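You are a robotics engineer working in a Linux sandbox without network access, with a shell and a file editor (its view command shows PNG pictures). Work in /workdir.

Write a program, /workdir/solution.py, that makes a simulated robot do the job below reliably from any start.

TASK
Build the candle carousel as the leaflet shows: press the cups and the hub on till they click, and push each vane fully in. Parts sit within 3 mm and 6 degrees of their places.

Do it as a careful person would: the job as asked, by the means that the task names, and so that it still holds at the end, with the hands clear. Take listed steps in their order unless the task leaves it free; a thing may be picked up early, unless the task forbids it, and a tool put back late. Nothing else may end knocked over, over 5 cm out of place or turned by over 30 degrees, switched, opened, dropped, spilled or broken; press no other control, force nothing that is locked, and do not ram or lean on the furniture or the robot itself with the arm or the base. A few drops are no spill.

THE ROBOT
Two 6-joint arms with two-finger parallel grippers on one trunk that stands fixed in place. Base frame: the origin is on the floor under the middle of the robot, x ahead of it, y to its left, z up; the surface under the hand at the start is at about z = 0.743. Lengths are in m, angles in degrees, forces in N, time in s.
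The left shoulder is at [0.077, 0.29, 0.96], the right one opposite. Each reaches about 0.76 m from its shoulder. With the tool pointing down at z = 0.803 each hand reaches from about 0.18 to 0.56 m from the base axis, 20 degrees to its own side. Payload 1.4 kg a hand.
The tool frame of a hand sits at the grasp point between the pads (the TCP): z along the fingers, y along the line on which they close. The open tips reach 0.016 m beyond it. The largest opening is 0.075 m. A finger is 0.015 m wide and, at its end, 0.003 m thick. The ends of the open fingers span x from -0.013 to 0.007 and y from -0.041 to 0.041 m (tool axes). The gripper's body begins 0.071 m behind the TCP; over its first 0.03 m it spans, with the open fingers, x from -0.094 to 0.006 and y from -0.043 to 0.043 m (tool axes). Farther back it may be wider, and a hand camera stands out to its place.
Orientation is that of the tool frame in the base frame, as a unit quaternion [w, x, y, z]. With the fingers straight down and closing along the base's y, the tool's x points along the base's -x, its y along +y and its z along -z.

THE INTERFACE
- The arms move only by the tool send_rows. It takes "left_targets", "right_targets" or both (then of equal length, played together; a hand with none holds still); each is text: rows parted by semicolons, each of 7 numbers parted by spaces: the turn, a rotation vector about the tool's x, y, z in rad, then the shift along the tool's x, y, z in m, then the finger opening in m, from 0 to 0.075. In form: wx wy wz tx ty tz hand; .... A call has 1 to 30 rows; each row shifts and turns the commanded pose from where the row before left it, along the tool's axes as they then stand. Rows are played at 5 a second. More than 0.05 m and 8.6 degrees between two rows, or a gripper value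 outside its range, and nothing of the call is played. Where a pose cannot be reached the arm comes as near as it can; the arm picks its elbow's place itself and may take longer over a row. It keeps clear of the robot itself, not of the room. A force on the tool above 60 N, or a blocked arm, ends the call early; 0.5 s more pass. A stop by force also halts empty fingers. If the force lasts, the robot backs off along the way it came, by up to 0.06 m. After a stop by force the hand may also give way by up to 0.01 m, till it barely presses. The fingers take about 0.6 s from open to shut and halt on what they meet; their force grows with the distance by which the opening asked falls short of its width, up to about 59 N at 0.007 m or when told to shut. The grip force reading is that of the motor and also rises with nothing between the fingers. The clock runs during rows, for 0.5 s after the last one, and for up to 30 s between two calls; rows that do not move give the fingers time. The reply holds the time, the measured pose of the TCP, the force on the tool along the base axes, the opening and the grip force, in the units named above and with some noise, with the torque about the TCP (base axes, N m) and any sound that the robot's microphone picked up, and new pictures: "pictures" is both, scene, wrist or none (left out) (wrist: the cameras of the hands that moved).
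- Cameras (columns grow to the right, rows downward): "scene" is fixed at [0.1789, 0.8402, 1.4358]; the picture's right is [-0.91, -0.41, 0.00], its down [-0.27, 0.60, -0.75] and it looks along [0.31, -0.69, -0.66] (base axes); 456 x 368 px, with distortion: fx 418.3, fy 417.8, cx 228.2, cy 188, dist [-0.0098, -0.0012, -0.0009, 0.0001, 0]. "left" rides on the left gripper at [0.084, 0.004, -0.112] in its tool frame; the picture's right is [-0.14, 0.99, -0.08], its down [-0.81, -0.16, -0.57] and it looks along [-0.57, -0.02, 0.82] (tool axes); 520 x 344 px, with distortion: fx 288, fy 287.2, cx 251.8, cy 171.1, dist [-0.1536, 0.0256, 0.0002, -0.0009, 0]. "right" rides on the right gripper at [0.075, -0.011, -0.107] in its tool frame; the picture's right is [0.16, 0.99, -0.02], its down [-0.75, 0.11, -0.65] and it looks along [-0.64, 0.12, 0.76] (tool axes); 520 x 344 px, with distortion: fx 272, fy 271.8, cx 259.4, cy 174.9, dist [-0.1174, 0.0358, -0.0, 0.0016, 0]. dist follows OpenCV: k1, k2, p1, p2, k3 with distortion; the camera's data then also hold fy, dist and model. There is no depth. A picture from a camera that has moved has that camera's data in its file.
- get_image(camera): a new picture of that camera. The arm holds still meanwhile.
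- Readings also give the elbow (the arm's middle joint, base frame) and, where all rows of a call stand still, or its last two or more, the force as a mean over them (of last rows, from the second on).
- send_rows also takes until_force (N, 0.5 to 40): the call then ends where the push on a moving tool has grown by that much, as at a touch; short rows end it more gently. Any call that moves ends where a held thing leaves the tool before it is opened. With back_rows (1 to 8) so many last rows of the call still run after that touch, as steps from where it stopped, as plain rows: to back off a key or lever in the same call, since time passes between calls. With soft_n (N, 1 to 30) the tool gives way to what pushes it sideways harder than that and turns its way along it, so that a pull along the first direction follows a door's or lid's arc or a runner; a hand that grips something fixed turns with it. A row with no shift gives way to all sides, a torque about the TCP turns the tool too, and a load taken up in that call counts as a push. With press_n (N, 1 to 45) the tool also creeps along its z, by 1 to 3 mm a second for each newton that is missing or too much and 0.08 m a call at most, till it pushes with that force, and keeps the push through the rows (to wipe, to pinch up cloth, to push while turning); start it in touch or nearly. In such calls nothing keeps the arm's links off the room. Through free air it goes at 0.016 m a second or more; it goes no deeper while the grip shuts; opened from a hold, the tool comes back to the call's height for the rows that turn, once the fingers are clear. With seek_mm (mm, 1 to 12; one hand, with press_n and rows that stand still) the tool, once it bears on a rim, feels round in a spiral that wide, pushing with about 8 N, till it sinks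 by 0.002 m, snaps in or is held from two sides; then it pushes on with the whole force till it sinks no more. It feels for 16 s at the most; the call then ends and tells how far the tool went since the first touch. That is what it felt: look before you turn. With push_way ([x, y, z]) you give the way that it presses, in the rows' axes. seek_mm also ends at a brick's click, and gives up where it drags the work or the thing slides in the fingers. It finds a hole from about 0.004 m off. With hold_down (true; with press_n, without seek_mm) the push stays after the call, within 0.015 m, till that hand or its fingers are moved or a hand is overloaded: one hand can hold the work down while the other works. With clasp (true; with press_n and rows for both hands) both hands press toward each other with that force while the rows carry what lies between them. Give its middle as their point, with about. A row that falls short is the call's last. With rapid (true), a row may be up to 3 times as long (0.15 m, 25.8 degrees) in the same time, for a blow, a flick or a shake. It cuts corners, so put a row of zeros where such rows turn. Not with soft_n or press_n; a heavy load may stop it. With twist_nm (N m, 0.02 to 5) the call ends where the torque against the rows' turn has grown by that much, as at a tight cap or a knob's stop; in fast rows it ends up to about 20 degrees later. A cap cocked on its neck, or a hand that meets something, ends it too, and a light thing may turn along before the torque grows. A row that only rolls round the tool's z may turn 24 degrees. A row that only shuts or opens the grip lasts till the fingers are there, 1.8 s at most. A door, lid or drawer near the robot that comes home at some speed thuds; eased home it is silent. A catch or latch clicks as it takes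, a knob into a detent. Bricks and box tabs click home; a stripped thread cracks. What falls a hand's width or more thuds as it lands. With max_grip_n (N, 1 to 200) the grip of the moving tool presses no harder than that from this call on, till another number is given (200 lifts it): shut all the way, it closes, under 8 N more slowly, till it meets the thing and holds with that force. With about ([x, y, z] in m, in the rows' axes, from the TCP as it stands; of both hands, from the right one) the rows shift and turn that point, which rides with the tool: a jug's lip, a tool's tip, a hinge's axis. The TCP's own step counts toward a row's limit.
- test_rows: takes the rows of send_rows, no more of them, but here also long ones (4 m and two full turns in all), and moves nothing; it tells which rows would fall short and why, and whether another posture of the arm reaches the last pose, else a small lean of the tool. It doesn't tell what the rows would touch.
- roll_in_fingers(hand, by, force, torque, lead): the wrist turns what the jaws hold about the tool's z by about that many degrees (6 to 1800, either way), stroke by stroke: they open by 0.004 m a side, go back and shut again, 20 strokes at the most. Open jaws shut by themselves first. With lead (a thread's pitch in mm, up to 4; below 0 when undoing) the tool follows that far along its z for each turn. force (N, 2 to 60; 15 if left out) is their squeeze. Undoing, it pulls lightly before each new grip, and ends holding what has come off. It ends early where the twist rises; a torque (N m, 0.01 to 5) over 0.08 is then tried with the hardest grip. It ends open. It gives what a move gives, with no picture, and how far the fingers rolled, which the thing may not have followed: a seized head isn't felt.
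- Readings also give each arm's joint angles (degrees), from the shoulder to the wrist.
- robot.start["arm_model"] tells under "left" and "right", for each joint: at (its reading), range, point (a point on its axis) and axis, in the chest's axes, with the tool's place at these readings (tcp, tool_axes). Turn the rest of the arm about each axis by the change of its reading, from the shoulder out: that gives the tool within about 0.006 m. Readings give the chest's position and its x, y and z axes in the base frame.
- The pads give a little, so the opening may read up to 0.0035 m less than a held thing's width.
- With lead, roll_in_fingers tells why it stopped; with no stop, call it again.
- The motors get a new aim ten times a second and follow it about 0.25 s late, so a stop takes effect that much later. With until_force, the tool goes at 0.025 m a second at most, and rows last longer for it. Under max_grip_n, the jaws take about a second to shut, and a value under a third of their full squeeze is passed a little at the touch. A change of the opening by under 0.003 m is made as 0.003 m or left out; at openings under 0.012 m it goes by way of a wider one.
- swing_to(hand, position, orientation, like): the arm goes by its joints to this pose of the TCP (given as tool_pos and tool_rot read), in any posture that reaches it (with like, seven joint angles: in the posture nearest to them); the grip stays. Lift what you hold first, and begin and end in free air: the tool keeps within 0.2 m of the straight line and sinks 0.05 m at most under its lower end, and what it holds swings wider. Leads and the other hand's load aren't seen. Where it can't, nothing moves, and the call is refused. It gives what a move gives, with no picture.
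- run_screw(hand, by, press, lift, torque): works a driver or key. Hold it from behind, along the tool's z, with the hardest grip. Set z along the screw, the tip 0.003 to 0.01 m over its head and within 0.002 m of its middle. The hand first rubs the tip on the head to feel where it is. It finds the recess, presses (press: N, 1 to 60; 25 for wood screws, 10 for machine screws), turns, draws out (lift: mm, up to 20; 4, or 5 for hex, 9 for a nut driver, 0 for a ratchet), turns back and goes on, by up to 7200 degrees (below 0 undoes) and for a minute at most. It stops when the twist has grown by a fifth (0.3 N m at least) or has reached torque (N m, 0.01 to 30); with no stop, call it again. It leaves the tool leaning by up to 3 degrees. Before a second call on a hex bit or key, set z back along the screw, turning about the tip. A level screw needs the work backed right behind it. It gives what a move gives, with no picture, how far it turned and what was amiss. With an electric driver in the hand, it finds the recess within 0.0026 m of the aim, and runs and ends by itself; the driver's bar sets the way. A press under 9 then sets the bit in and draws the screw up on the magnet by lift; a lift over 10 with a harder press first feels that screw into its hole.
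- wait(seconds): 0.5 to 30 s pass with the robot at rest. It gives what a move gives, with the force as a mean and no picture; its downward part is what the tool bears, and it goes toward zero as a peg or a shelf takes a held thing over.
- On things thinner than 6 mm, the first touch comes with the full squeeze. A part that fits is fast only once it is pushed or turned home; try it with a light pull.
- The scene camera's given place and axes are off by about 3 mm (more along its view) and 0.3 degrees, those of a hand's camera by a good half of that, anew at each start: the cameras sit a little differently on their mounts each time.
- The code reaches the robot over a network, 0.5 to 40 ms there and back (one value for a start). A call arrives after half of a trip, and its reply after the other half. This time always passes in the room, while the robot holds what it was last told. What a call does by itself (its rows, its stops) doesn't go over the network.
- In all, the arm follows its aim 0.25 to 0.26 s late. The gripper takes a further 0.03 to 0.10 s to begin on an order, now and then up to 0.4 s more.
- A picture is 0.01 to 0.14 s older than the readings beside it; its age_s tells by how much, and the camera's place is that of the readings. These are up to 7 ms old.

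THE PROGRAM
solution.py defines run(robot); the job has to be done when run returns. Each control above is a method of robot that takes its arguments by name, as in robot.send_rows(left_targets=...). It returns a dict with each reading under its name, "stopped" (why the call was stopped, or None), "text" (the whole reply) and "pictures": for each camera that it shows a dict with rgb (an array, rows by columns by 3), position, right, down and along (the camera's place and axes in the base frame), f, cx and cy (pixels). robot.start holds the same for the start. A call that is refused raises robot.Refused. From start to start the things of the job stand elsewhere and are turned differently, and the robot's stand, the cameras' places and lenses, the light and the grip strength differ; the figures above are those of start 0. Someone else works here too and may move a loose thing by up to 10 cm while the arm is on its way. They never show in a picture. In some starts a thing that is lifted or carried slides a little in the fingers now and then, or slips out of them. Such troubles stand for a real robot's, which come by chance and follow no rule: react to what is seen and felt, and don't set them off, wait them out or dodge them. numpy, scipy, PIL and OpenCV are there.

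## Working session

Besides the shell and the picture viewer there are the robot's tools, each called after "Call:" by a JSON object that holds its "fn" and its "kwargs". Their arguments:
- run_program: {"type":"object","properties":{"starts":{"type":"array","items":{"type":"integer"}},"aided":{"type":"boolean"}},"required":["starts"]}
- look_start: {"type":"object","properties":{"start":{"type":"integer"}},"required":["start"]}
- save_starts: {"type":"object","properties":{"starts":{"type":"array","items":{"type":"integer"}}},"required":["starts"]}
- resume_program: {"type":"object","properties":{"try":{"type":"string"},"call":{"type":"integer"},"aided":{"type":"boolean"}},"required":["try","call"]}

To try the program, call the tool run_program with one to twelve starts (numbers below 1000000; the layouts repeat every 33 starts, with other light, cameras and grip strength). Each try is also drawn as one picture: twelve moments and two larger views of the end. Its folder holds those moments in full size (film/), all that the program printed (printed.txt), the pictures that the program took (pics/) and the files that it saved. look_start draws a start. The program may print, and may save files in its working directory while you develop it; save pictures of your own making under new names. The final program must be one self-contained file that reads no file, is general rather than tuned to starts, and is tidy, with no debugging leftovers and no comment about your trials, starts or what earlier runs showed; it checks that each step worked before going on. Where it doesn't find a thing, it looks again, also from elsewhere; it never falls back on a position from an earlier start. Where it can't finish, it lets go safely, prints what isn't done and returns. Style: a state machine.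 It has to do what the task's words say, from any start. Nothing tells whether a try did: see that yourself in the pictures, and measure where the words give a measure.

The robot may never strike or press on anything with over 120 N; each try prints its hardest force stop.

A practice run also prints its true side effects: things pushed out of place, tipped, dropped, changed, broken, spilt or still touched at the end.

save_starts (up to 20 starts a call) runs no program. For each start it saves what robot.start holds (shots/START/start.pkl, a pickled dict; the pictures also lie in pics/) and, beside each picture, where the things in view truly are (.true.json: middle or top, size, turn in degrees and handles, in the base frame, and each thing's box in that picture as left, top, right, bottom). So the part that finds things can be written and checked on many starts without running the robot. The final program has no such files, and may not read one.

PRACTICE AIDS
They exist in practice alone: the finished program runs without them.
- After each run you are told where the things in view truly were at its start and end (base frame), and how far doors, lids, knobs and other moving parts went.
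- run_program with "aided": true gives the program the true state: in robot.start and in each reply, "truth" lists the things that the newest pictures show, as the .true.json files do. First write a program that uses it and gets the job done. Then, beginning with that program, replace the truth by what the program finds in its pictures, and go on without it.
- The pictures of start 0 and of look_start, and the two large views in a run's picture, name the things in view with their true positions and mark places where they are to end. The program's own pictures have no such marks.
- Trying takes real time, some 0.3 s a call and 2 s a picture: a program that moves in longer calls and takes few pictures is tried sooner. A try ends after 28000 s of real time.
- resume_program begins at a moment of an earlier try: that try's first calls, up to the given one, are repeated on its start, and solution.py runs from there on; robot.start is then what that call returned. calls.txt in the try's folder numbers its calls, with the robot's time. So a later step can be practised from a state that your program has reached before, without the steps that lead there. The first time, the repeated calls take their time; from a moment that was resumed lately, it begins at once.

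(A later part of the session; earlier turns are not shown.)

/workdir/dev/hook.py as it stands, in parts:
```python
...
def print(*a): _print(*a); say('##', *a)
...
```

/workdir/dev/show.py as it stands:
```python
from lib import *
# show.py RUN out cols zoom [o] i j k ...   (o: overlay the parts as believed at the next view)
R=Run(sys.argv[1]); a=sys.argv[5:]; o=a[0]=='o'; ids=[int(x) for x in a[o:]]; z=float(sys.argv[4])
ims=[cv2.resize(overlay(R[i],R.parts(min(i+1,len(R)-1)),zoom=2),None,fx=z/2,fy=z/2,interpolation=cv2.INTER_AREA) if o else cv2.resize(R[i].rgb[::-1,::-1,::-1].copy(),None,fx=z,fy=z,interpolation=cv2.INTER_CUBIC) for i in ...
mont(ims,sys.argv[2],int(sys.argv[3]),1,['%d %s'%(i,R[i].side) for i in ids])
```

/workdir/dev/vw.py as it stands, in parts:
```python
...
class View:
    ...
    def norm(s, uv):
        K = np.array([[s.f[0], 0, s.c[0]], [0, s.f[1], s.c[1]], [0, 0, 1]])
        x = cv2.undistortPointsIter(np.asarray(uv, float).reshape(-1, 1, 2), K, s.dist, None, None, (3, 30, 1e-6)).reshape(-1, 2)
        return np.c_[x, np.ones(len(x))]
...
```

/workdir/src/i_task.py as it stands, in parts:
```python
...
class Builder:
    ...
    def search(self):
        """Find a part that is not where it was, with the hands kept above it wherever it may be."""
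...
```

Call:
{"fn": "run_program", "kwargs": {"starts": [132,133,134,135], "aided": true}}

```text
start 132: the program ran to its end; ended at 2977 s after 1927 calls; force stops 0; side effects: none; picture: runs/066_start132/film.png
truly, at the start (base frame, m): carousel foot middle [0.483, 0.079, 0.778], turned -70.0 degrees; carousel spindle middle [0.631, -0.128, 0.84], turned -159.0 degrees; little fir middle [0.321, 0.012, 0.772], turned 152.0 degrees; little fir middle [0.368, -0.139, 0.772], turned -95.0 degrees; little fir middle [0.44, -0.233, 0.772], turned -125.0 degrees; red candle middle [0.299, 0.369, 0.775], turned 165.0 degrees; red candle middle [0.667, 0.072, 0.775], turned 104.0 degrees; red candle middle [0.298, 0.474, 0.775], turned -37.0 degrees; red candle middle [0.322, -0.092, 0.775], turned 118.0 degrees; fan vane middle [0.433, 0.466, 0.758], turned -91.0 degrees; fan vane middle [0.499, 0.465, 0.758], turned -91.0 degrees; fan vane middle [0.565, 0.464, 0.758], turned -91.0 degrees; fan vane middle [0.43, 0.332, 0.758], turned -91.0 degrees; fan vane middle [0.497, 0.331, 0.758], turned -91.0 degrees; fan vane middle [0.563, 0.33, 0.758], turned -91.0 degrees; candle cup middle [0.3, 0.134, 0.756], turned 66.0 degrees
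truly, at the end (base frame, m): carousel foot middle [0.447, 0.043, 0.778], turned -122.0 degrees; carousel spindle middle [0.447, 0.043, 0.863], turned -105.0 degrees; little fir middle [0.476, 0.072, 0.804], turned 29.0 degrees; little fir middle [0.458, 0.003, 0.804], turned -52.0 degrees; little fir middle [0.408, 0.054, 0.804], turned -52.0 degrees; red candle middle [0.531, 0.062, 0.806], turned 74.0 degrees; red candle middle [0.364, 0.024, 0.806], turned 73.0 degrees; red candle middle [0.428, 0.126, 0.805], turned -113.0 degrees; red candle middle [0.466, -0.04, 0.806], turned 146.0 degrees; fan vane middle [0.387, 0.061, 0.958], turned 163.0 degrees; fan vane middle [0.433, 0.104, 0.958], turned 103.0 degrees; fan vane middle [0.401, 0.0, 0.958], turned -137.0 degrees; fan vane middle [0.461, -0.019, 0.958], turned -77.0 degrees; fan vane middle [0.508, 0.024, 0.958], turned -17.0 degrees; fan vane middle [0.493, 0.086, 0.958], turned 43.0 degrees; candle cup middle [0.531, 0.062, 0.773], turned -14.0 degrees
A cup is fitted.
A cup is fitted.
A cup is fitted.
A cup is fitted.
A candle is fitted.
A candle is fitted.
A candle is fitted.
A candle is fitted.
A spindle is fitted.
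A fir is fitted.
A fir is fitted.
Setback in 'grasp': the fingers closed to 0 mm, which does not suit the fir
Setback in 'grasp': the fingers closed to 0 mm, which does not suit the fir
Setback in 'grasp': the fingers closed to 0 mm, which does not suit the fir
Setback in 'grasp': the fingers closed to 0 mm, which does not suit the fir
Setback in 'grasp': the fingers closed to 0 mm, which does not suit the fir
Setback in 'grasp': the fingers closed to 0 mm, which does not suit the fir
A fir is fitted.
A hub is fitted.
A vane is fitted.
A vane is fitted.
A vane is fitted.
A vane is fitted.
A vane is fitted.
A vane is fitted.
The carousel is built.

start 133: the program ran to its end; ended at 2420 s after 1768 calls; force stops 0; side effects: none; picture: runs/066_start133/film.png
truly, at the start (base frame, m): carousel foot middle [0.564, 0.049, 0.779], turned -103.0 degrees; carousel spindle middle [0.617, -0.272, 0.845], turned 107.0 degrees; little fir middle [0.466, -0.252, 0.773], turned 120.0 degrees; little fir middle [0.379, 0.331, 0.773], turned -119.0 degrees; little fir middle [0.352, -0.117, 0.773], turned -17.0 degrees; red candle middle [0.345, 0.141, 0.776], turned -171.0 degrees; red candle middle [0.314, 0.33, 0.776], turned 81.0 degrees; red candle middle [0.375, -0.174, 0.776], turned -74.0 degrees; red candle middle [0.439, -0.363, 0.776], turned -116.0 degrees; fan vane middle [0.49, 0.389, 0.758], turned -87.0 degrees; fan vane middle [0.557, 0.393, 0.758], turned -87.0 degrees; fan vane middle [0.625, 0.396, 0.758], turned -87.0 degrees; fan vane middle [0.496, 0.266, 0.758], turned -87.0 degrees; fan vane middle [0.563, 0.269, 0.758], turned -87.0 degrees; fan vane middle [0.631, 0.272, 0.758], turned -87.0 degrees; candle cup middle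 [0.37, -0.072, 0.756], turned -109.0 degrees
truly, at the end (base frame, m): carousel foot middle [0.403, 0.014, 0.779], turned -40.0 degrees; carousel spindle middle [0.403, 0.014, 0.869], turned -33.0 degrees; little fir middle [0.383, 0.053, 0.806], turned 26.0 degrees; little fir middle [0.379, -0.021, 0.806], turned -44.0 degrees; little fir middle [0.446, 0.012, 0.806], turned 149.0 degrees; red candle middle [0.396, 0.105, 0.809], turned -170.0 degrees; red candle middle [0.411, -0.076, 0.809], turned -9.0 degrees; red candle middle [0.493, 0.022, 0.809], turned -55.0 degrees; red candle middle [0.313, 0.007, 0.809], turned -55.0 degrees; fan vane middle [0.402, -0.052, 0.97], turned -91.0 degrees; fan vane middle [0.345, -0.018, 0.97], turned -151.0 degrees; fan vane middle [0.346, 0.048, 0.97], turned 149.0 degrees; fan vane middle [0.461, 0.047, 0.97], turned 29.0 degrees; fan vane middle [0.404, 0.081, 0.97], turned 89.0 degrees; fan vane middle [0.46, -0.019, 0.97], turned -31.0 degrees; candle cup middle [0.313, 0.007, 0.775], turned 1.0 degrees
A cup is fitted.
A cup is fitted.
A cup is fitted.
A cup is fitted.
A candle is fitted.
A candle is fitted.
A candle is fitted.
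A candle is fitted.
A spindle is fitted.
A fir is fitted.
A fir is fitted.
A fir is fitted.
A hub is fitted.
A vane is fitted.
A vane is fitted.
A vane is fitted.
A vane is fitted.
A vane is fitted.
A vane is fitted.
The carousel is built.

start 134: the program ran to its end; ended at 2513 s after 1797 calls; force stops 0; side effects: none; picture: runs/066_start134/film.png
truly, at the start (base frame, m): carousel foot middle [0.541, -0.006, 0.77], turned -59.0 degrees; carousel spindle middle [0.702, -0.21, 0.834], turned -30.0 degrees; little fir middle [0.348, -0.013, 0.764], turned -100.0 degrees; little fir middle [0.335, 0.467, 0.764], turned -26.0 degrees; little fir middle [0.407, -0.216, 0.764], turned 100.0 degrees; red candle middle [0.503, -0.345, 0.767], turned -61.0 degrees; red candle middle [0.307, 0.418, 0.767], turned -96.0 degrees; red candle middle [0.495, -0.181, 0.767], turned 128.0 degrees; red candle middle [0.324, -0.057, 0.767], turned -178.0 degrees; fan vane middle [0.456, 0.336, 0.75], turned -74.0 degrees; fan vane middle [0.518, 0.353, 0.75], turned -74.0 degrees; fan vane middle [0.58, 0.371, 0.75], turned -74.0 degrees; fan vane middle [0.489, 0.218, 0.75], turned -74.0 degrees; fan vane middle [0.551, 0.236, 0.75], turned -74.0 degrees; fan vane middle [0.613, 0.253, 0.75], turned -74.0 degrees; candle cup middle [0.441, -0.302, 0.747], turned 102.0 degrees
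truly, at the end (base frame, m): carousel foot middle [0.459, -0.09, 0.77], turned -62.0 degrees; carousel spindle middle [0.459, -0.09, 0.857], turned -76.0 degrees; little fir middle [0.47, -0.05, 0.796], turned 171.0 degrees; little fir middle [0.488, -0.12, 0.796], turned 80.0 degrees; little fir middle [0.418, -0.1, 0.796], turned 39.0 degrees; red candle middle [0.542, -0.116, 0.798], turned -33.0 degrees; red candle middle [0.485, -0.006, 0.798], turned 171.0 degrees; red candle middle [0.433, -0.174, 0.798], turned 126.0 degrees; red candle middle [0.375, -0.064, 0.798], turned -166.0 degrees; fan vane middle [0.414, -0.137, 0.955], turned -134.0 degrees; fan vane middle [0.477, -0.153, 0.955], turned -74.0 degrees; fan vane middle [0.396, -0.075, 0.955], turned 166.0 degrees; fan vane middle [0.522, -0.106, 0.955], turned -14.0 degrees; fan vane middle [0.505, -0.043, 0.955], turned 46.0 degrees; fan vane middle [0.441, -0.028, 0.955], turned 106.0 degrees; candle cup middle [0.375, -0.064, 0.765], turned 144.0 degrees
A cup is fitted.
A cup is fitted.
A cup is fitted.
A cup is fitted.
A candle is fitted.
A candle is fitted.
A candle is fitted.
A candle is fitted.
A spindle is fitted.
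A fir is fitted.
A fir is fitted.
A fir is fitted.
A hub is fitted.
A vane is fitted.
A vane is fitted.
A vane is fitted.
A vane is fitted.
A vane is fitted.
Setback in 'lift': stopped in row 6 (left hand): the held thing left the tool; the commanded pose is now the measured one
A vane is fitted.
The carousel is built.

start 135: the program ran to its end; ended at 2333 s after 1681 calls; force stops 1, the hardest at 60 N; side effects: none; picture: runs/066_start135/film.png
truly, at the start (base frame, m): carousel foot middle [0.467, -0.024, 0.785], turned -101.0 degrees; carousel spindle middle [0.48, -0.278, 0.854], turned -10.0 degrees; little fir middle [0.305, -0.05, 0.779], turned 60.0 degrees; little fir middle [0.424, 0.41, 0.779], turned 21.0 degrees; little fir middle [0.628, -0.111, 0.779], turned 84.0 degrees; red candle middle [0.365, 0.368, 0.782], turned -97.0 degrees; red candle middle [0.284, -0.151, 0.782], turned 40.0 degrees; red candle middle [0.343, -0.364, 0.782], turned -18.0 degrees; red candle middle [0.273, 0.055, 0.782], turned -17.0 degrees; fan vane middle [0.475, 0.307, 0.762], turned -90.0 degrees; fan vane middle [0.54, 0.306, 0.762], turned -90.0 degrees; fan vane middle [0.606, 0.306, 0.762], turned -90.0 degrees; fan vane middle [0.474, 0.173, 0.762], turned -90.0 degrees; fan vane middle [0.539, 0.173, 0.762], turned -90.0 degrees; fan vane middle [0.605, 0.172, 0.762], turned -90.0 degrees; candle cup middle [0.338, -0.427, 0.761], turned 179.0 degrees
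truly, at the end (base frame, m): carousel foot middle [0.462, -0.022, 0.785], turned -11.0 degrees; carousel spindle middle [0.462, -0.022, 0.879], turned 166.0 degrees; little fir middle [0.419, -0.035, 0.813], turned 179.0 degrees; little fir middle [0.495, -0.053, 0.813], turned 147.0 degrees; little fir middle [0.473, 0.022, 0.813], turned -115.0 degrees; red candle middle [0.409, 0.057, 0.815], turned -152.0 degrees; red candle middle [0.54, 0.032, 0.815], turned 75.0 degrees; red candle middle [0.384, -0.075, 0.815], turned 31.0 degrees; red candle middle [0.515, -0.1, 0.815], turned -59.0 degrees; fan vane middle [0.393, -0.02, 0.984], turned 179.0 degrees; fan vane middle [0.429, 0.039, 0.984], turned 119.0 degrees; fan vane middle [0.426, -0.081, 0.984], turned -121.0 degrees; fan vane middle [0.496, -0.083, 0.984], turned -61.0 degrees; fan vane middle [0.532, -0.023, 0.984], turned -1.0 degrees; fan vane middle [0.498, 0.038, 0.984], turned 59.0 degrees; candle cup middle [0.409, 0.056, 0.78], turned 1.0 degrees
A cup is fitted.
Setback in 'press': stopped in row 3 (right hand): the force on the tool passed its limit at 60 N (the readings are from after the stop); the commanded pose is now the measured one
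The cup did not go home; trying again.
A cup is fitted.
A cup is fitted.
A cup is fitted.
A candle is fitted.
A candle is fitted.
A candle is fitted.
A candle is fitted.
A spindle is fitted.
A fir is fitted.
A fir is fitted.
Setback in 'grasp': the fingers closed to 18 mm, which does not suit the fir
The fir did not go home; trying again.
A fir is fitted.
A hub is fitted.
A vane is fitted.
A vane is fitted.
The vane did not go home; trying again.
A vane is fitted.
A vane is fitted.
A vane is fitted.
A vane is fitted.
The carousel is built.
```

```bash
cd /workdir; for s in 132 133 134 135; do echo == $s; grep "true vanes\|PRODS" runs/066_start$s/dev.txt | tail -7 | cut -c1-150; done; echo; grep -v "check_hold\|push" runs/066_start132/dev.txt | grep -B12 -A14 -m1 "closed to 0 mm" | cut -c1-170; grep "JOB carry .* fir" runs/066_start132/dev.txt | cut -c1-170
```

```text
== 132
      true vanes t2527  -121:0.5 -1:3.9 59:0.7 119:1.0 179:1.8
      true vanes t2587  -75:4.1 -15:0.6 45:1.3 106:2.3 165:1.2
      true vanes t2674  -134:0.3 -74:4.9 -14:1.1 46:1.3 106:3.7 166:1.5
choose t2702 c1790 PRODS l166+r-14 l46+r-134 l106+r-74
      true vanes t2786  -136:0.5 -75:0.6 -15:1.2 45:1.0 105:1.2 165:0.9
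choose t2812 c1850 PRODS l165+r-15 l45+r-135 l105+r-75
      true vanes t2895  -137:0.5 -77:1.2 -17:1.8 43:1.1 103:0.6 163:0.4
== 133
      true vanes t1951  -161:1.2 -101:3.4 -41:3.0 19:3.1 139:0.7
      true vanes t2046  -147:1.4 -87:1.6 -27:3.9 33:4.3 93:3.5
      true vanes t2132  -147:1.2 -88:1.7 -27:4.2 33:4.5 93:3.4 152:1.1
choose t2158 c1635 PRODS l93+r-87 l33+r-147 l153+r-27
      true vanes t2239  -149:1.3 -89:0.7 -29:1.4 31:1.8 91:1.2 151:0.9
choose t2266 c1693 PRODS l92+r-88 l32+r-148 l152+r-28
      true vanes t2343  -151:0.9 -91:1.0 -30:0.6 29:0.9 89:1.0 150:0.6
== 134
      true vanes t2164  -128:3.7 -69:6.8 -9:7.5 51:7.2 111:7.5 171:2.0
choose t2191 c1633 PRODS l112+r-68
      true vanes t2218  -130:3.9 -69:1.5 -10:7.4 50:6.8 111:1.7 170:2.4
choose t2247 c1662 PRODS l51+r-129 l171+r-9 l111+r-69
      true vanes t2324  -132:2.6 -72:1.9 -12:1.7 48:2.0 108:1.3 168:1.9
choose t2352 c1719 PRODS l49+r-131 l169+r-11 l109+r-71
      true vanes t2434  -134:1.1 -74:1.5 -14:1.3 46:2.5 106:1.5 166:1.3
== 135
      true vanes t1806  -122:0.9 58:2.5 118:1.7 178:4.4
      true vanes t1860  -18:2.9 42:1.2 102:5.5 162:0.9
      true vanes t1952  -138:1.9 -18:2.7 42:0.3 102:5.5 162:1.7
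      true vanes t2045  -179:0.6 -59:3.0 1:1.2 61:7.4 121:1.9
      true vanes t2141  -180:1.6 -119:1.5 -60:3.1 1:1.1 60:7.2 120:3.0
choose t2174 c1606 PRODS l-179+r1 l121+r-59 l61+r-119
      true vanes t2255  -121:1.0 -61:1.6 -1:1.3 59:0.8 119:0.3 179:0.5

  lower t1019 c786 rel [0.6 0.4 0.8] [ 0.1 -0.1  0.2]
  press t1022 c789 rel [0.6 0.6 0.8] [ 0.2 -0.1  0.2]
  release t1026 c792 
      fit measure [164, 165] spindle 0.90 [-0.9  0.1 -0.4] [0.  0.  0.7] fir 0.72 [-1.1  0.1  0.9] [-0.   0.4  0.1]
    seen rel [0.2 0.4 1.3] [-0.   0.4 -0.6]
## A fir is fitted.
  inspect t1027 c796 
choose t1027 c796 JOB carry left fir [320.5  12.4 743.9] -> [484.8  50.6 768.5] pitch 58 cost 2.4
      fit confirm [166] fir 0.63 [ 0.8 -0.   0. ] [0. 0. 0.]
      fit confirm [166, 167] fir 0.82 [ 0.2 -0.  -0.2] [0. 0. 0.]
      fit confirm [166, 167, 168] fir 0.81 [ 0.5 -0.1 -0.1] [0. 0. 0.]
  approach t1068 c808 miss [0.4 0.  0.2]
## Setback in 'grasp': the fingers closed to 0 mm, which does not suit the fir
  recover t1075 c812 
  search t1127 c835 parts 20
choose t1127 c835 JOB carry right fir [328.2  -5.8 760.6] -> [ 470. -210.  744.] pitch 42 cost 4.9
      fit confirm [175] fir 0.64 [-1.   0.3  0.2] [-0.   0.1  0.4]
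      fit confirm [175, 176] fir 0.70 [ 0.9 -0.1 -0.5] [ 0.1  0.1 -0.2]
      fit confirm [175, 176, 177] fir 0.71 [0.2 0.  0.1] [ 0.6  0.  -0. ]
  approach t1176 c851 miss [  2.5   2.7 -11.3]
## Setback in 'grasp': the fingers closed to 0 mm, which does not suit the fir
  recover t1184 c855 
  search t1232 c877 parts 20
choose t1232 c877 JOB carry right fir [319.2  -8.8 760.5] -> [ 500. -170.  744.] pitch 50 cost 6.3
      fit confirm [184] fir 0.67 [-1.4  0.6  0.5] [0.4 0.2 0.5]
      fit confirm [184, 185] fir 0.63 [0.1 0.1 0.2] [ 0.3  0.2 -0.1]
      fit confirm [184, 185, 186] fir 0.60 [-0.  0.  0.] [ 0.3 -0.2 -0. ]
choose t884 c692 JOB carry right fir [ 366.9 -138.7  744.7] -> [433.9   3.9 775.3] pitch 45 cost 0.2
choose t947 c743 JOB carry left fir [ 439.1 -232.   744.6] -> [417.6  70.9 769.7] pitch 52 cost 0.2
choose t1027 c796 JOB carry left fir [320.5  12.4 743.9] -> [484.8  50.6 768.5] pitch 58 cost 2.4
choose t1127 c835 JOB carry right fir [328.2  -5.8 760.6] -> [ 470. -210.  744.] pitch 42 cost 4.9
choose t1232 c877 JOB carry right fir [319.2  -8.8 760.5] -> [ 500. -170.  744.] pitch 50 cost 6.3
choose t1327 c913 JOB carry right fir [306.5   9.2 760.6] -> [ 470. -210.  744.] pitch 41 cost 5.7
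choose t1431 c954 JOB carry right fir [300.4   6.9 761.4] -> [ 470. -210.  744.] pitch 50 cost 6.4
choose t1531 c991 JOB carry right fir [285.8  20.3 761. ] -> [ 470. -210.  744.] pitch 50 cost 6.6
choose t1636 c1029 JOB carry right fir [271.2  33.4 761. ] -> [ 469.1 -188.3  762.6] pitch 38 cost 2.8
choose t1782 c1104 JOB carry right fir [ 472.4 -175.8  761.4] -> [434.2   3.3 774. ] pitch 42 cost 1.5
```

```bash
cd /workdir; grep -v "push" runs/066_start135/dev.txt | grep -B8 -A50 -m1 "closed to 18 mm" | grep -v "check_hold" | cut -c1-170
```

```text
    seen rel [0.5 0.1 1.7] [-0.7  0.1 -5.4]
## A fir is fitted.
  inspect t938 c741 
choose t938 c741 JOB carry left fir [307.2 -51.8 747.8] -> [489.9  10.3 778.2] pitch 52 cost 1.7
      fit confirm [161] fir 0.67 [-0.1  0.3 -0.1] [ 0.  0. -0.]
      fit confirm [161, 162] fir 0.77 [-0.3 -0.6  0.1] [ 0.  0. -0.]
      fit confirm [161, 162, 163] fir 0.78 [0.4 0.1 0.1] [ 0.  0. -0.]
  approach t962 c753 miss [-0.6  0.8  0.4]
## Setback in 'grasp': the fingers closed to 18 mm, which does not suit the fir
  recover t971 c759 
  search t1022 c782 parts 20
choose t1022 c782 JOB carry left fir [308.9 -50.3 747.7] -> [489.9  10.3 778.2] pitch 52 cost 1.9
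      fit confirm [170] fir 0.65 [-0.2  0.4 -0.1] [0. 0. 0.]
      fit confirm [170, 171] fir 0.79 [-0.2 -0.5  0.2] [0. 0. 0.]
      fit confirm [170, 171, 172] fir 0.80 [0.2 0.  0.1] [0. 0. 0.]
  approach t1053 c793 miss [ 0.3 -0.3 -0.4]
  grasp t1057 c794 width 24.9 of 25.3
  lift t1060 c796 
  carry t1065 c799 hold [1.7 0.5 1.3] [-0.   1.7 -0. ]
      fit sight [174, 175] foot 0.53 [-1.1 -2.4  0.7] [-0.  -0.  -0.8]
      turn spindle 1.1
      fit sight [174, 175] spindle 0.88 [-2.   0.2  1.1] [ 0.  -0.  -0.4]
  sight t1072 c804 rel [-1.3 -0.2 36. ] [-1.3 -0.5 -0.1]
      fit measure [176, 177] spindle 0.68 [ 2.1  1.4 -0.7] [ 0.  -0.   0.2] fir 0.59 [-1.5  0.3 -1. ] [ 0.9  1.2 -0.2]
    seen rel [-3.9 -1.7 19.9] [ 0.8  1.4 -0.4]
      fit measure [178, 179] spindle 0.67 [ 0.5  0.5 -0.3] [ 0.  -0.   0.2] fir 0.62 [ 0.3 -0.2 -0.5] [ 0.1  0.3 -0.2]
    seen rel [ 0.3  0.3 12.9] [ 0.   0.4 -0.1]
  align t1085 c822 rel [-0.1  0.  10.5] [-0.  0. -0.]
    rub rel [ 4.8 -4.1 10.4] [-1.  -1.  -0.3] rel [-1.5  1.7  8. ] [0.5 0.4 0.1]
  insert t1100 c826 rel [ 4.8 -3.5  8.1] [-0.8 -1.  -0.3]
## The fir did not go home; trying again.
  back_out t1104 c827 
      fit sight [180, 181] foot 0.52 [0.6 1.7 0.2] [-0.   0.   0.1]
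      turn spindle -5.6
      fit sight [180, 181] spindle 0.86 [-2.   0.7 -2.1] [ 0.   0.  -1.9]
  sight t1113 c832 rel [ 3.5  0.2 34.8] [ 0.  -1.1  7.1]
      fit measure [182, 183] spindle 0.85 [ 0.7 -0.1  0.5] [-0.   0.   0.4] fir 0.63 [-2.3  0.7 -4.1] [ 1.4  1.6 -0.2]
    seen rel [-1.6  0.5 16. ] [ 1.2  1.5 -0.4]
      fit measure [184, 185] spindle 0.85 [-0.1  0.  -0.4] [ 0.  -0.  -0.1] fir 0.65 [-0.2 -0.4 -0.9] [-0.4 -0.1 -0.4]
    seen rel [ 1.  -0.4 12.4] [-0.2  0.3 -0.4]
  align t1122 c846 rel [-0.1  1.  11.3] [0.1 0.  0.1]
  insert t1125 c847 rel [1.1 0.4 4.2] [-0.1 -0.3  0.1]
  lower t1126 c848 rel [ 0.3 -0.2  3.7] [-0.1 -0.3  0. ]
  press t1138 c857 rel [-0.1 -0.1  4.2] [-0.2 -0.1 -0. ]
  release t1142 c860 
      fit measure [186, 187] spindle 0.86 [-0.2 -0.1 -0.7] [ 0.  -0.  -2.3] fir 0.76 [-0.3  0.6  1.1] [-0.  -0.2  0. ]
    seen rel [-1.3  2.1  1.8] [-0.  -0.2  2.4]
## A fir is fitted.
  inspect t1144 c864 
      fit roll_call [188, 189, 190, 191] foot 0.64 [-0.6  0.4  0.2] [ 0.  -0.   0.5]
```

```bash
cd /workdir; awk '/choose t1027/{p=1} /choose t1782/{p=0} p' runs/066_start132/dev.txt | grep "approach\|grasp t\|confirm \[.*,.*,\|carry t\|review" | cut -c1-150; cd dev; OMP_NUM_THREADS=1 python show.py 066_start132 a 3 0.95 168 169 176 177 186 195
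```

```text
      fit confirm [166, 167, 168] fir 0.81 [ 0.5 -0.1 -0.1] [0. 0. 0.]
  approach t1068 c808 miss [0.4 0.  0.2]
      fit confirm [175, 176, 177] fir 0.71 [0.2 0.  0.1] [ 0.6  0.  -0. ]
  approach t1176 c851 miss [  2.5   2.7 -11.3]
      fit confirm [184, 185, 186] fir 0.60 [-0.  0.  0.] [ 0.3 -0.2 -0. ]
  approach t1274 c887 miss [ 0.2  0.4 -0.8]
      fit confirm [193, 194, 195] fir 0.71 [ 0.3  0.4 -0.4] [0.3 0.3 0.1]
  approach t1378 c929 miss [  3.1   3.8 -14.7]
      fit confirm [202, 203, 204] fir 0.61 [-0.1  0.2  0.2] [0.6 0.4 0.2]
  approach t1475 c965 miss [-0.1  0.9  0.2]
      fit confirm [211, 212, 213] fir 0.59 [-0.   0.1 -0.1] [ 0.1 -0.5 -0.5]
  approach t1579 c1002 miss [-0.3 -0.3 -0.4]
      fit confirm [220, 221, 222] fir 0.78 [ 0.5 -0.  -0.3] [-0.1  0.2  0.1]
  approach t1692 c1046 miss [ 1.9  0.5 -3.4]
  grasp t1694 c1047 width 25.5 of 27.5
  carry t1702 c1052 hold [-8.6 -4.9 -6.2] [ 0.9 -3.4  1.4]
  review t1718 c1064 
  approach t1732 c1072 miss [-0.6  1.  -0. ]
  review t1747 c1082 
  approach t1767 c1094 miss [ 0.7 -0.2  0.4]
  review t1782 c1104 
```

View /workdir/tmp/a.png

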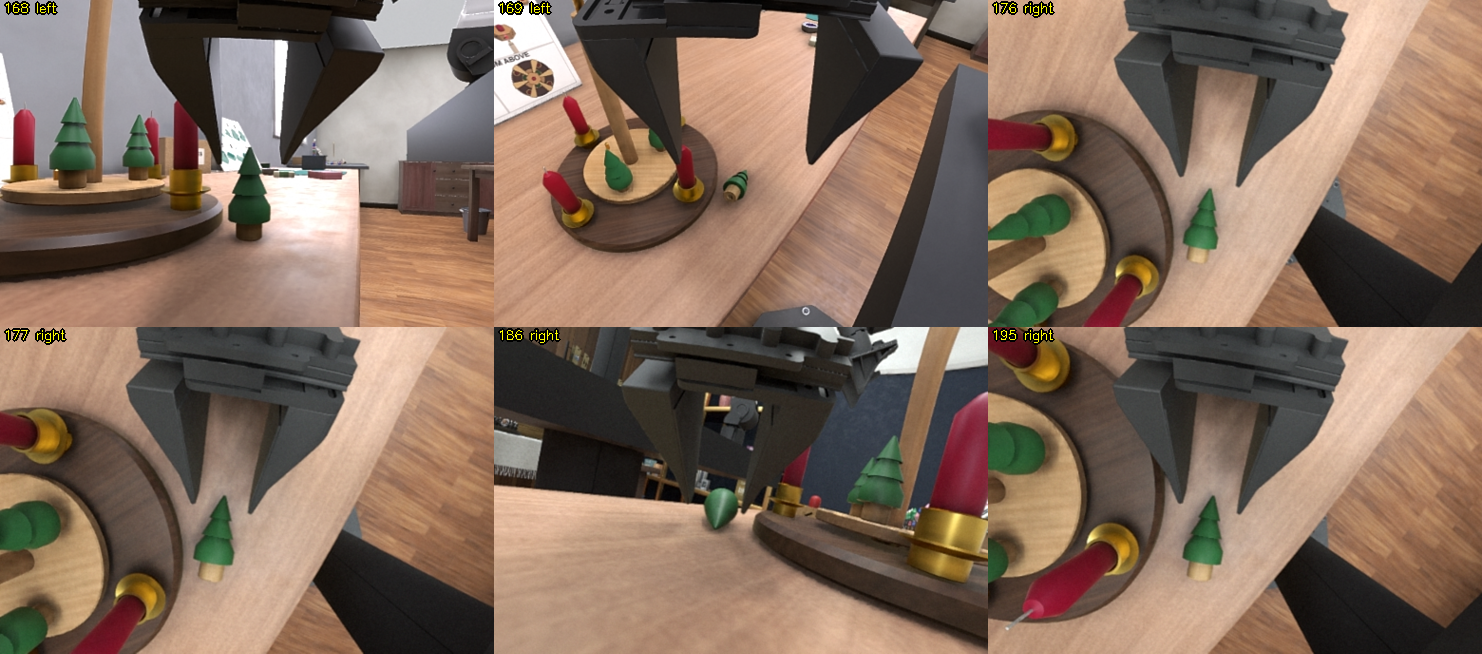

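```bash
cd /workdir; cat > dev/fg.py <<'E'
import glob,re,sys,collections
kind=sys.argv[1]; C=collections.Counter()
for f in sorted(glob.glob('/workdir/runs/0[4-9]*/dev.txt')):
    job=None
    for l in open(f):
        if 'JOB' in l: job=l if 'carry' in l and ' %s '%kind in l else None; miss=''
        elif job and 'approach t' in l: miss=l.split('miss')[1].strip()
        elif job and ('grasp t' in l or "in 'grasp'" in l):
            m=re.search(r'pitch (\d+) cost ([-\d.]+)',job); z=re.search(r'\[([^\]]*)\]',job)[1].split()
            if float(m[2])<1.4 and 'grasp t' in l: C[m[1]]+=1
            else: print(f.split('/')[-2],z,m[0],miss,l.strip()[-60:].split('width')[-1])
            job=None
print(C)
E
python dev/fg.py fir
```

```text
048_start100 ['351.2', '-116.5', '743.6'] pitch 45 cost 1.7 [ 0.8 -0.4  0.1]  24.3 of 24.2
048_start101 ['333.9', '467.5', '736.3'] pitch 45 cost 1.8 [ 0.1  0.6 -0. ]  23.4 of 23.4
048_start102 ['630.6', '-111.8', '750.8'] pitch 52 cost 1.8 [1.3 1.3 0. ]  24.9 of 25.3
048_start99 ['320.9', '12.7', '743.4'] pitch 52 cost 1.7 [-0.  -0.   0.2]  22.8 of 23.0
053_start108 ['361.6', '247.5', '745.5'] pitch 45 cost 1.7 [0.9 0.1 0.1]  22.4 of 22.9
054_start112 ['720.7', '-26.6', '753.'] pitch 63 cost 3.2 [ 0.9 -0.1  0.1]  15.3 of 16.6
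054_start113 ['434.5', '398.', '749.8'] pitch 45 cost 1.7 [ 0.9 -0.1 -0.2]  24.9 of 24.4
054_start113 ['760.8', '-58.8', '752.1'] pitch 68 cost 3.7 [ 1.1  0.5 -0.2]  18.0 of 17.2
054_start114 ['734.4', '314.6', '745.3'] pitch 52 cost 1.7 [0.5 0.5 0.3]  26.4 of 25.3
054_start115 ['498.8', '-323.1', '745.9'] pitch 45 cost 1.7 [ 0.2 -0.2 -1.2]  25.2 of 25.4
054_start118 ['614.1', '-63.7', '761.7'] pitch 32 cost 3.7 [ 0.  -0.2  0.6]  26.9 of 27.5
054_start118 ['300.2', '72.5', '762.3'] pitch 50 cost 2.4 [-0.1 -0.1 -0.9]  25.8 of 27.5
058_start131 ['328.', '-321.3', '749.8'] pitch 52 cost 1.7 [-0.1 -0.8 -0.6]  22.4 of 24.0
058_start137 ['456.7', '-48.7', '740.3'] pitch 45 cost 2.2 [-0.3  0.  -0. ]  15.0 of 15.8
063_start120 ['508.9', '162.9', '765.9'] pitch 3 cost 2.9 [-0.3  0.3  0.6]  25.7 of 27.6
063_start126 ['449.4', '-55.7', '733.6'] pitch 45 cost 2.2 [ 0.4 -0.1 -0.8]  16.4 of 16.1
063_start126 ['328.5', '150.', '732.7'] pitch 52 cost 2.1 [-0.2 -0.2  0. ]  22.4 of 22.9
063_start126 ['460.1', '133.9', '767.8'] pitch 9 cost 4.6 [-0.4 -0.5 -0.4]  26.0 of 27.5
063_start126 ['412.', '422.9', '750.3'] pitch 42 cost 1.5 [ 0.8 -0.9 -1. ]  25.6 of 27.5
063_start152 ['539.5', '475.8', '738.8'] pitch 52 cost 1.7 [-0.8  0.6 -0.1]  24.5 of 24.4
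066_start132 ['320.5', '12.4', '743.9'] pitch 58 cost 2.4 [0.4 0.  0.2] sp': the fingers closed to 0 mm, which does not suit the fir
066_start132 ['328.2', '-5.8', '760.6'] pitch 42 cost 4.9 [  2.5   2.7 -11.3] sp': the fingers closed to 0 mm, which does not suit the fir
066_start132 ['319.2', '-8.8', '760.5'] pitch 50 cost 6.3 [ 0.2  0.4 -0.8] sp': the fingers closed to 0 mm, which does not suit the fir
066_start132 ['306.5', '9.2', '760.6'] pitch 41 cost 5.7 [  3.1   3.8 -14.7] sp': the fingers closed to 0 mm, which does not suit the fir
066_start132 ['300.4', '6.9', '761.4'] pitch 50 cost 6.4 [-0.1  0.9  0.2] sp': the fingers closed to 0 mm, which does not suit the fir
066_start132 ['285.8', '20.3', '761.'] pitch 50 cost 6.6 [-0.3 -0.3 -0.4] sp': the fingers closed to 0 mm, which does not suit the fir
066_start132 ['271.2', '33.4', '761.'] pitch 38 cost 2.8 [ 1.9  0.5 -3.4]  25.5 of 27.5
066_start132 ['472.4', '-175.8', '761.4'] pitch 42 cost 1.5 [ 1.6  1.5 -2.9]  25.5 of 27.5
066_start133 ['352.1', '-116.1', '743.6'] pitch 52 cost 1.7 [-0.1  0.1  0.2]  24.6 of 24.2
066_start135 ['307.2', '-51.8', '747.8'] pitch 52 cost 1.7 [-0.6  0.8  0.4] p': the fingers closed to 18 mm, which does not suit the fir
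066_start135 ['308.9', '-50.3', '747.7'] pitch 52 cost 1.9 [ 0.3 -0.3 -0.4]  24.9 of 25.3
Counter({'45': 51, '52': 19, '5': 8, '29': 4, '40': 4, '37': 1, '42': 1})
```

```bash
cd /workdir; python - <<'E'
import glob,re,numpy as np
n=0
for f in sorted(glob.glob('/workdir/runs/0[5-9]*/dev.txt')):
    for l in open(f):
        if 'JOB' in l: job=l
        elif 'approach t' in l:
            m=np.array(re.search(r'\[([^\]]*)\]',l)[1].split(),float); n+=1
            if np.linalg.norm(m)>3.5: print(f.split('/')[-2],job.split('JOB')[1][:24],job[-20:].strip(),m)
print(n)
E
grep -v "check_hold\|push" runs/066_start134/dev.txt | grep -B32 -A12 -m1 "left the tool" | cut -c1-170
```

```text
054_start114  rake left vane [717.4 1 ] pitch 55 cost 2.6 [-7.4 16.5 -8.4]
054_start115  carry left vane [572.2  ] pitch 24 cost 1.2 [1.1 4.9 3. ]
063_start123  carry right cup [450.1  ] pitch 33 cost 4.4 [-9.5 -1.2 -8.1]
063_start123  carry right cup [452.2  3] pitch 0 cost 2.1 [ 1.1  0.5 -9.2]
063_start170  slide right foot [457.8 0 pitch 31 cost 0.0 [5.  3.6 5.3]
066_start132  carry right fir [328.2  ] pitch 42 cost 4.9 [  2.5   2.7 -11.3]
066_start132  carry right fir [306.5  ] pitch 41 cost 5.7 [  3.1   3.8 -14.7]
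066_start132  carry right fir [271.2  ] pitch 38 cost 2.8 [ 1.9  0.5 -3.4]
066_start132  carry right fir [ 472.4 ] pitch 42 cost 1.5 [ 1.6  1.5 -2.9]
989
  release t1891 c1442 
      fit measure [336, 337] hub 0.81 [-2.   2.1 -0.1] [-0.  -0.   0.1] vane 0.84 [-2.2  1.3  0. ] [-1.2 -1.7 -1.1]
    seen rel [ 2.6  0.6 -0.2] [ 0.   1.  -2.2]
## A vane is fitted.
  inspect t1892 c1446 
   scene
      true vanes t1892  -157:7.9 -96:6.9 -37:6.6 23:9.6 144:2.1
      turn hub 0.0
  audit t1919 c1461 [ 9.5  7.7  7.5  2.7 11.1][-156.  -96.  -36.  144.   24.]
choose t1919 c1461 PRODS l24+r-156
  prod t1946 c1475 
   scene
      true vanes t1946  -157:1.4 -97:7.1 -37:6.5 23:1.4 143:2.8
      turn hub -0.7
  audit t1975 c1490 [3.  7.8 8.  3.1 3.2][-156.6  -96.6  -36.6  143.4   23.4]
choose t1975 c1490 JOB twirl right hub [459.2 -89.  943.1] -> [459.2 -89.  943.1] turn 90 pitch 29 cost 0.0
      fit confirm [] hub 0.00 [0. 0. 0.] [ 0.  0. -0.]
      fit confirm [348] hub 0.72 [-0.6 -0.   0.9] [ 0.   0.  -0.4]
      fit confirm [348, 349] hub 0.74 [-0.2  0.1  0.3] [-0.  -0.   0.1]
  approach t1988 c1497 miss [ 0.2  0.4 -0.3]
  twirl t1993 c1499 
  release t1997 c1502 
   scene
      true vanes t1997  -127:1.9 -67:2.0 -7:6.6 53:7.3 113:3.5
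      turn hub 0.6
  audit t2028 c1518 [4.3 8.7 9.2 3.3 3.6][ -66.2   -6.2   53.8 -126.2  113.8]
choose t2028 c1518 JOB carry left vane [567.7 419.  750.6] -> [443.8 -87.3 957. ] pitch 8 cost 0.4
      fit confirm [354] vane 0.79 [ 0.7  0.  -0.6] [0.  0.  0.1]
      fit confirm [354, 355] vane 0.80 [-0.2 -1.4  0.5] [ 0.   0.  -0.3]
      fit confirm [354, 355, 356] vane 0.79 [-0.4 -0.1  0.2] [ 0.  0. -0.]
  approach t2050 c1530 miss [-0.6 -0.3 -0.8]
  grasp t2054 c1532 width 41.8 of 42.2
   !! 2057.6 {'stopped in row 6 (left hand)': 'the held thing left the tool; the commanded pose is now the measured one'}
## Setback in 'lift': stopped in row 6 (left hand): the held thing left the tool; the commanded pose is now the measured one
  recover t2061 c1537 
  search t2099 c1557 parts 20
choose t2099 c1557 JOB carry left vane [551.4 422.3 750.9] -> [443.8 -87.3 957. ] pitch 0 cost -0.4
      fit confirm [363] vane 0.78 [ 1.1  1.2 -0.5] [0.  0.  0.3]
      fit confirm [363, 364] vane 0.79 [-0.3 -1.9 -0.8] [ 0.   0.  -0.4]
      fit confirm [363, 364, 365] vane 0.78 [-0.7 -0.2 -0. ] [ 0.  0. -0.]
  approach t2117 c1568 miss [-0.7  0.2 -0.8]
  grasp t2121 c1570 width 41.8 of 42.2
  lift t2124 c1572 
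  carry t2132 c1576 hold [-1.6  0.3 -5.7] [ 0.  -0.9 -1.4]
      turn hub 0.1
```

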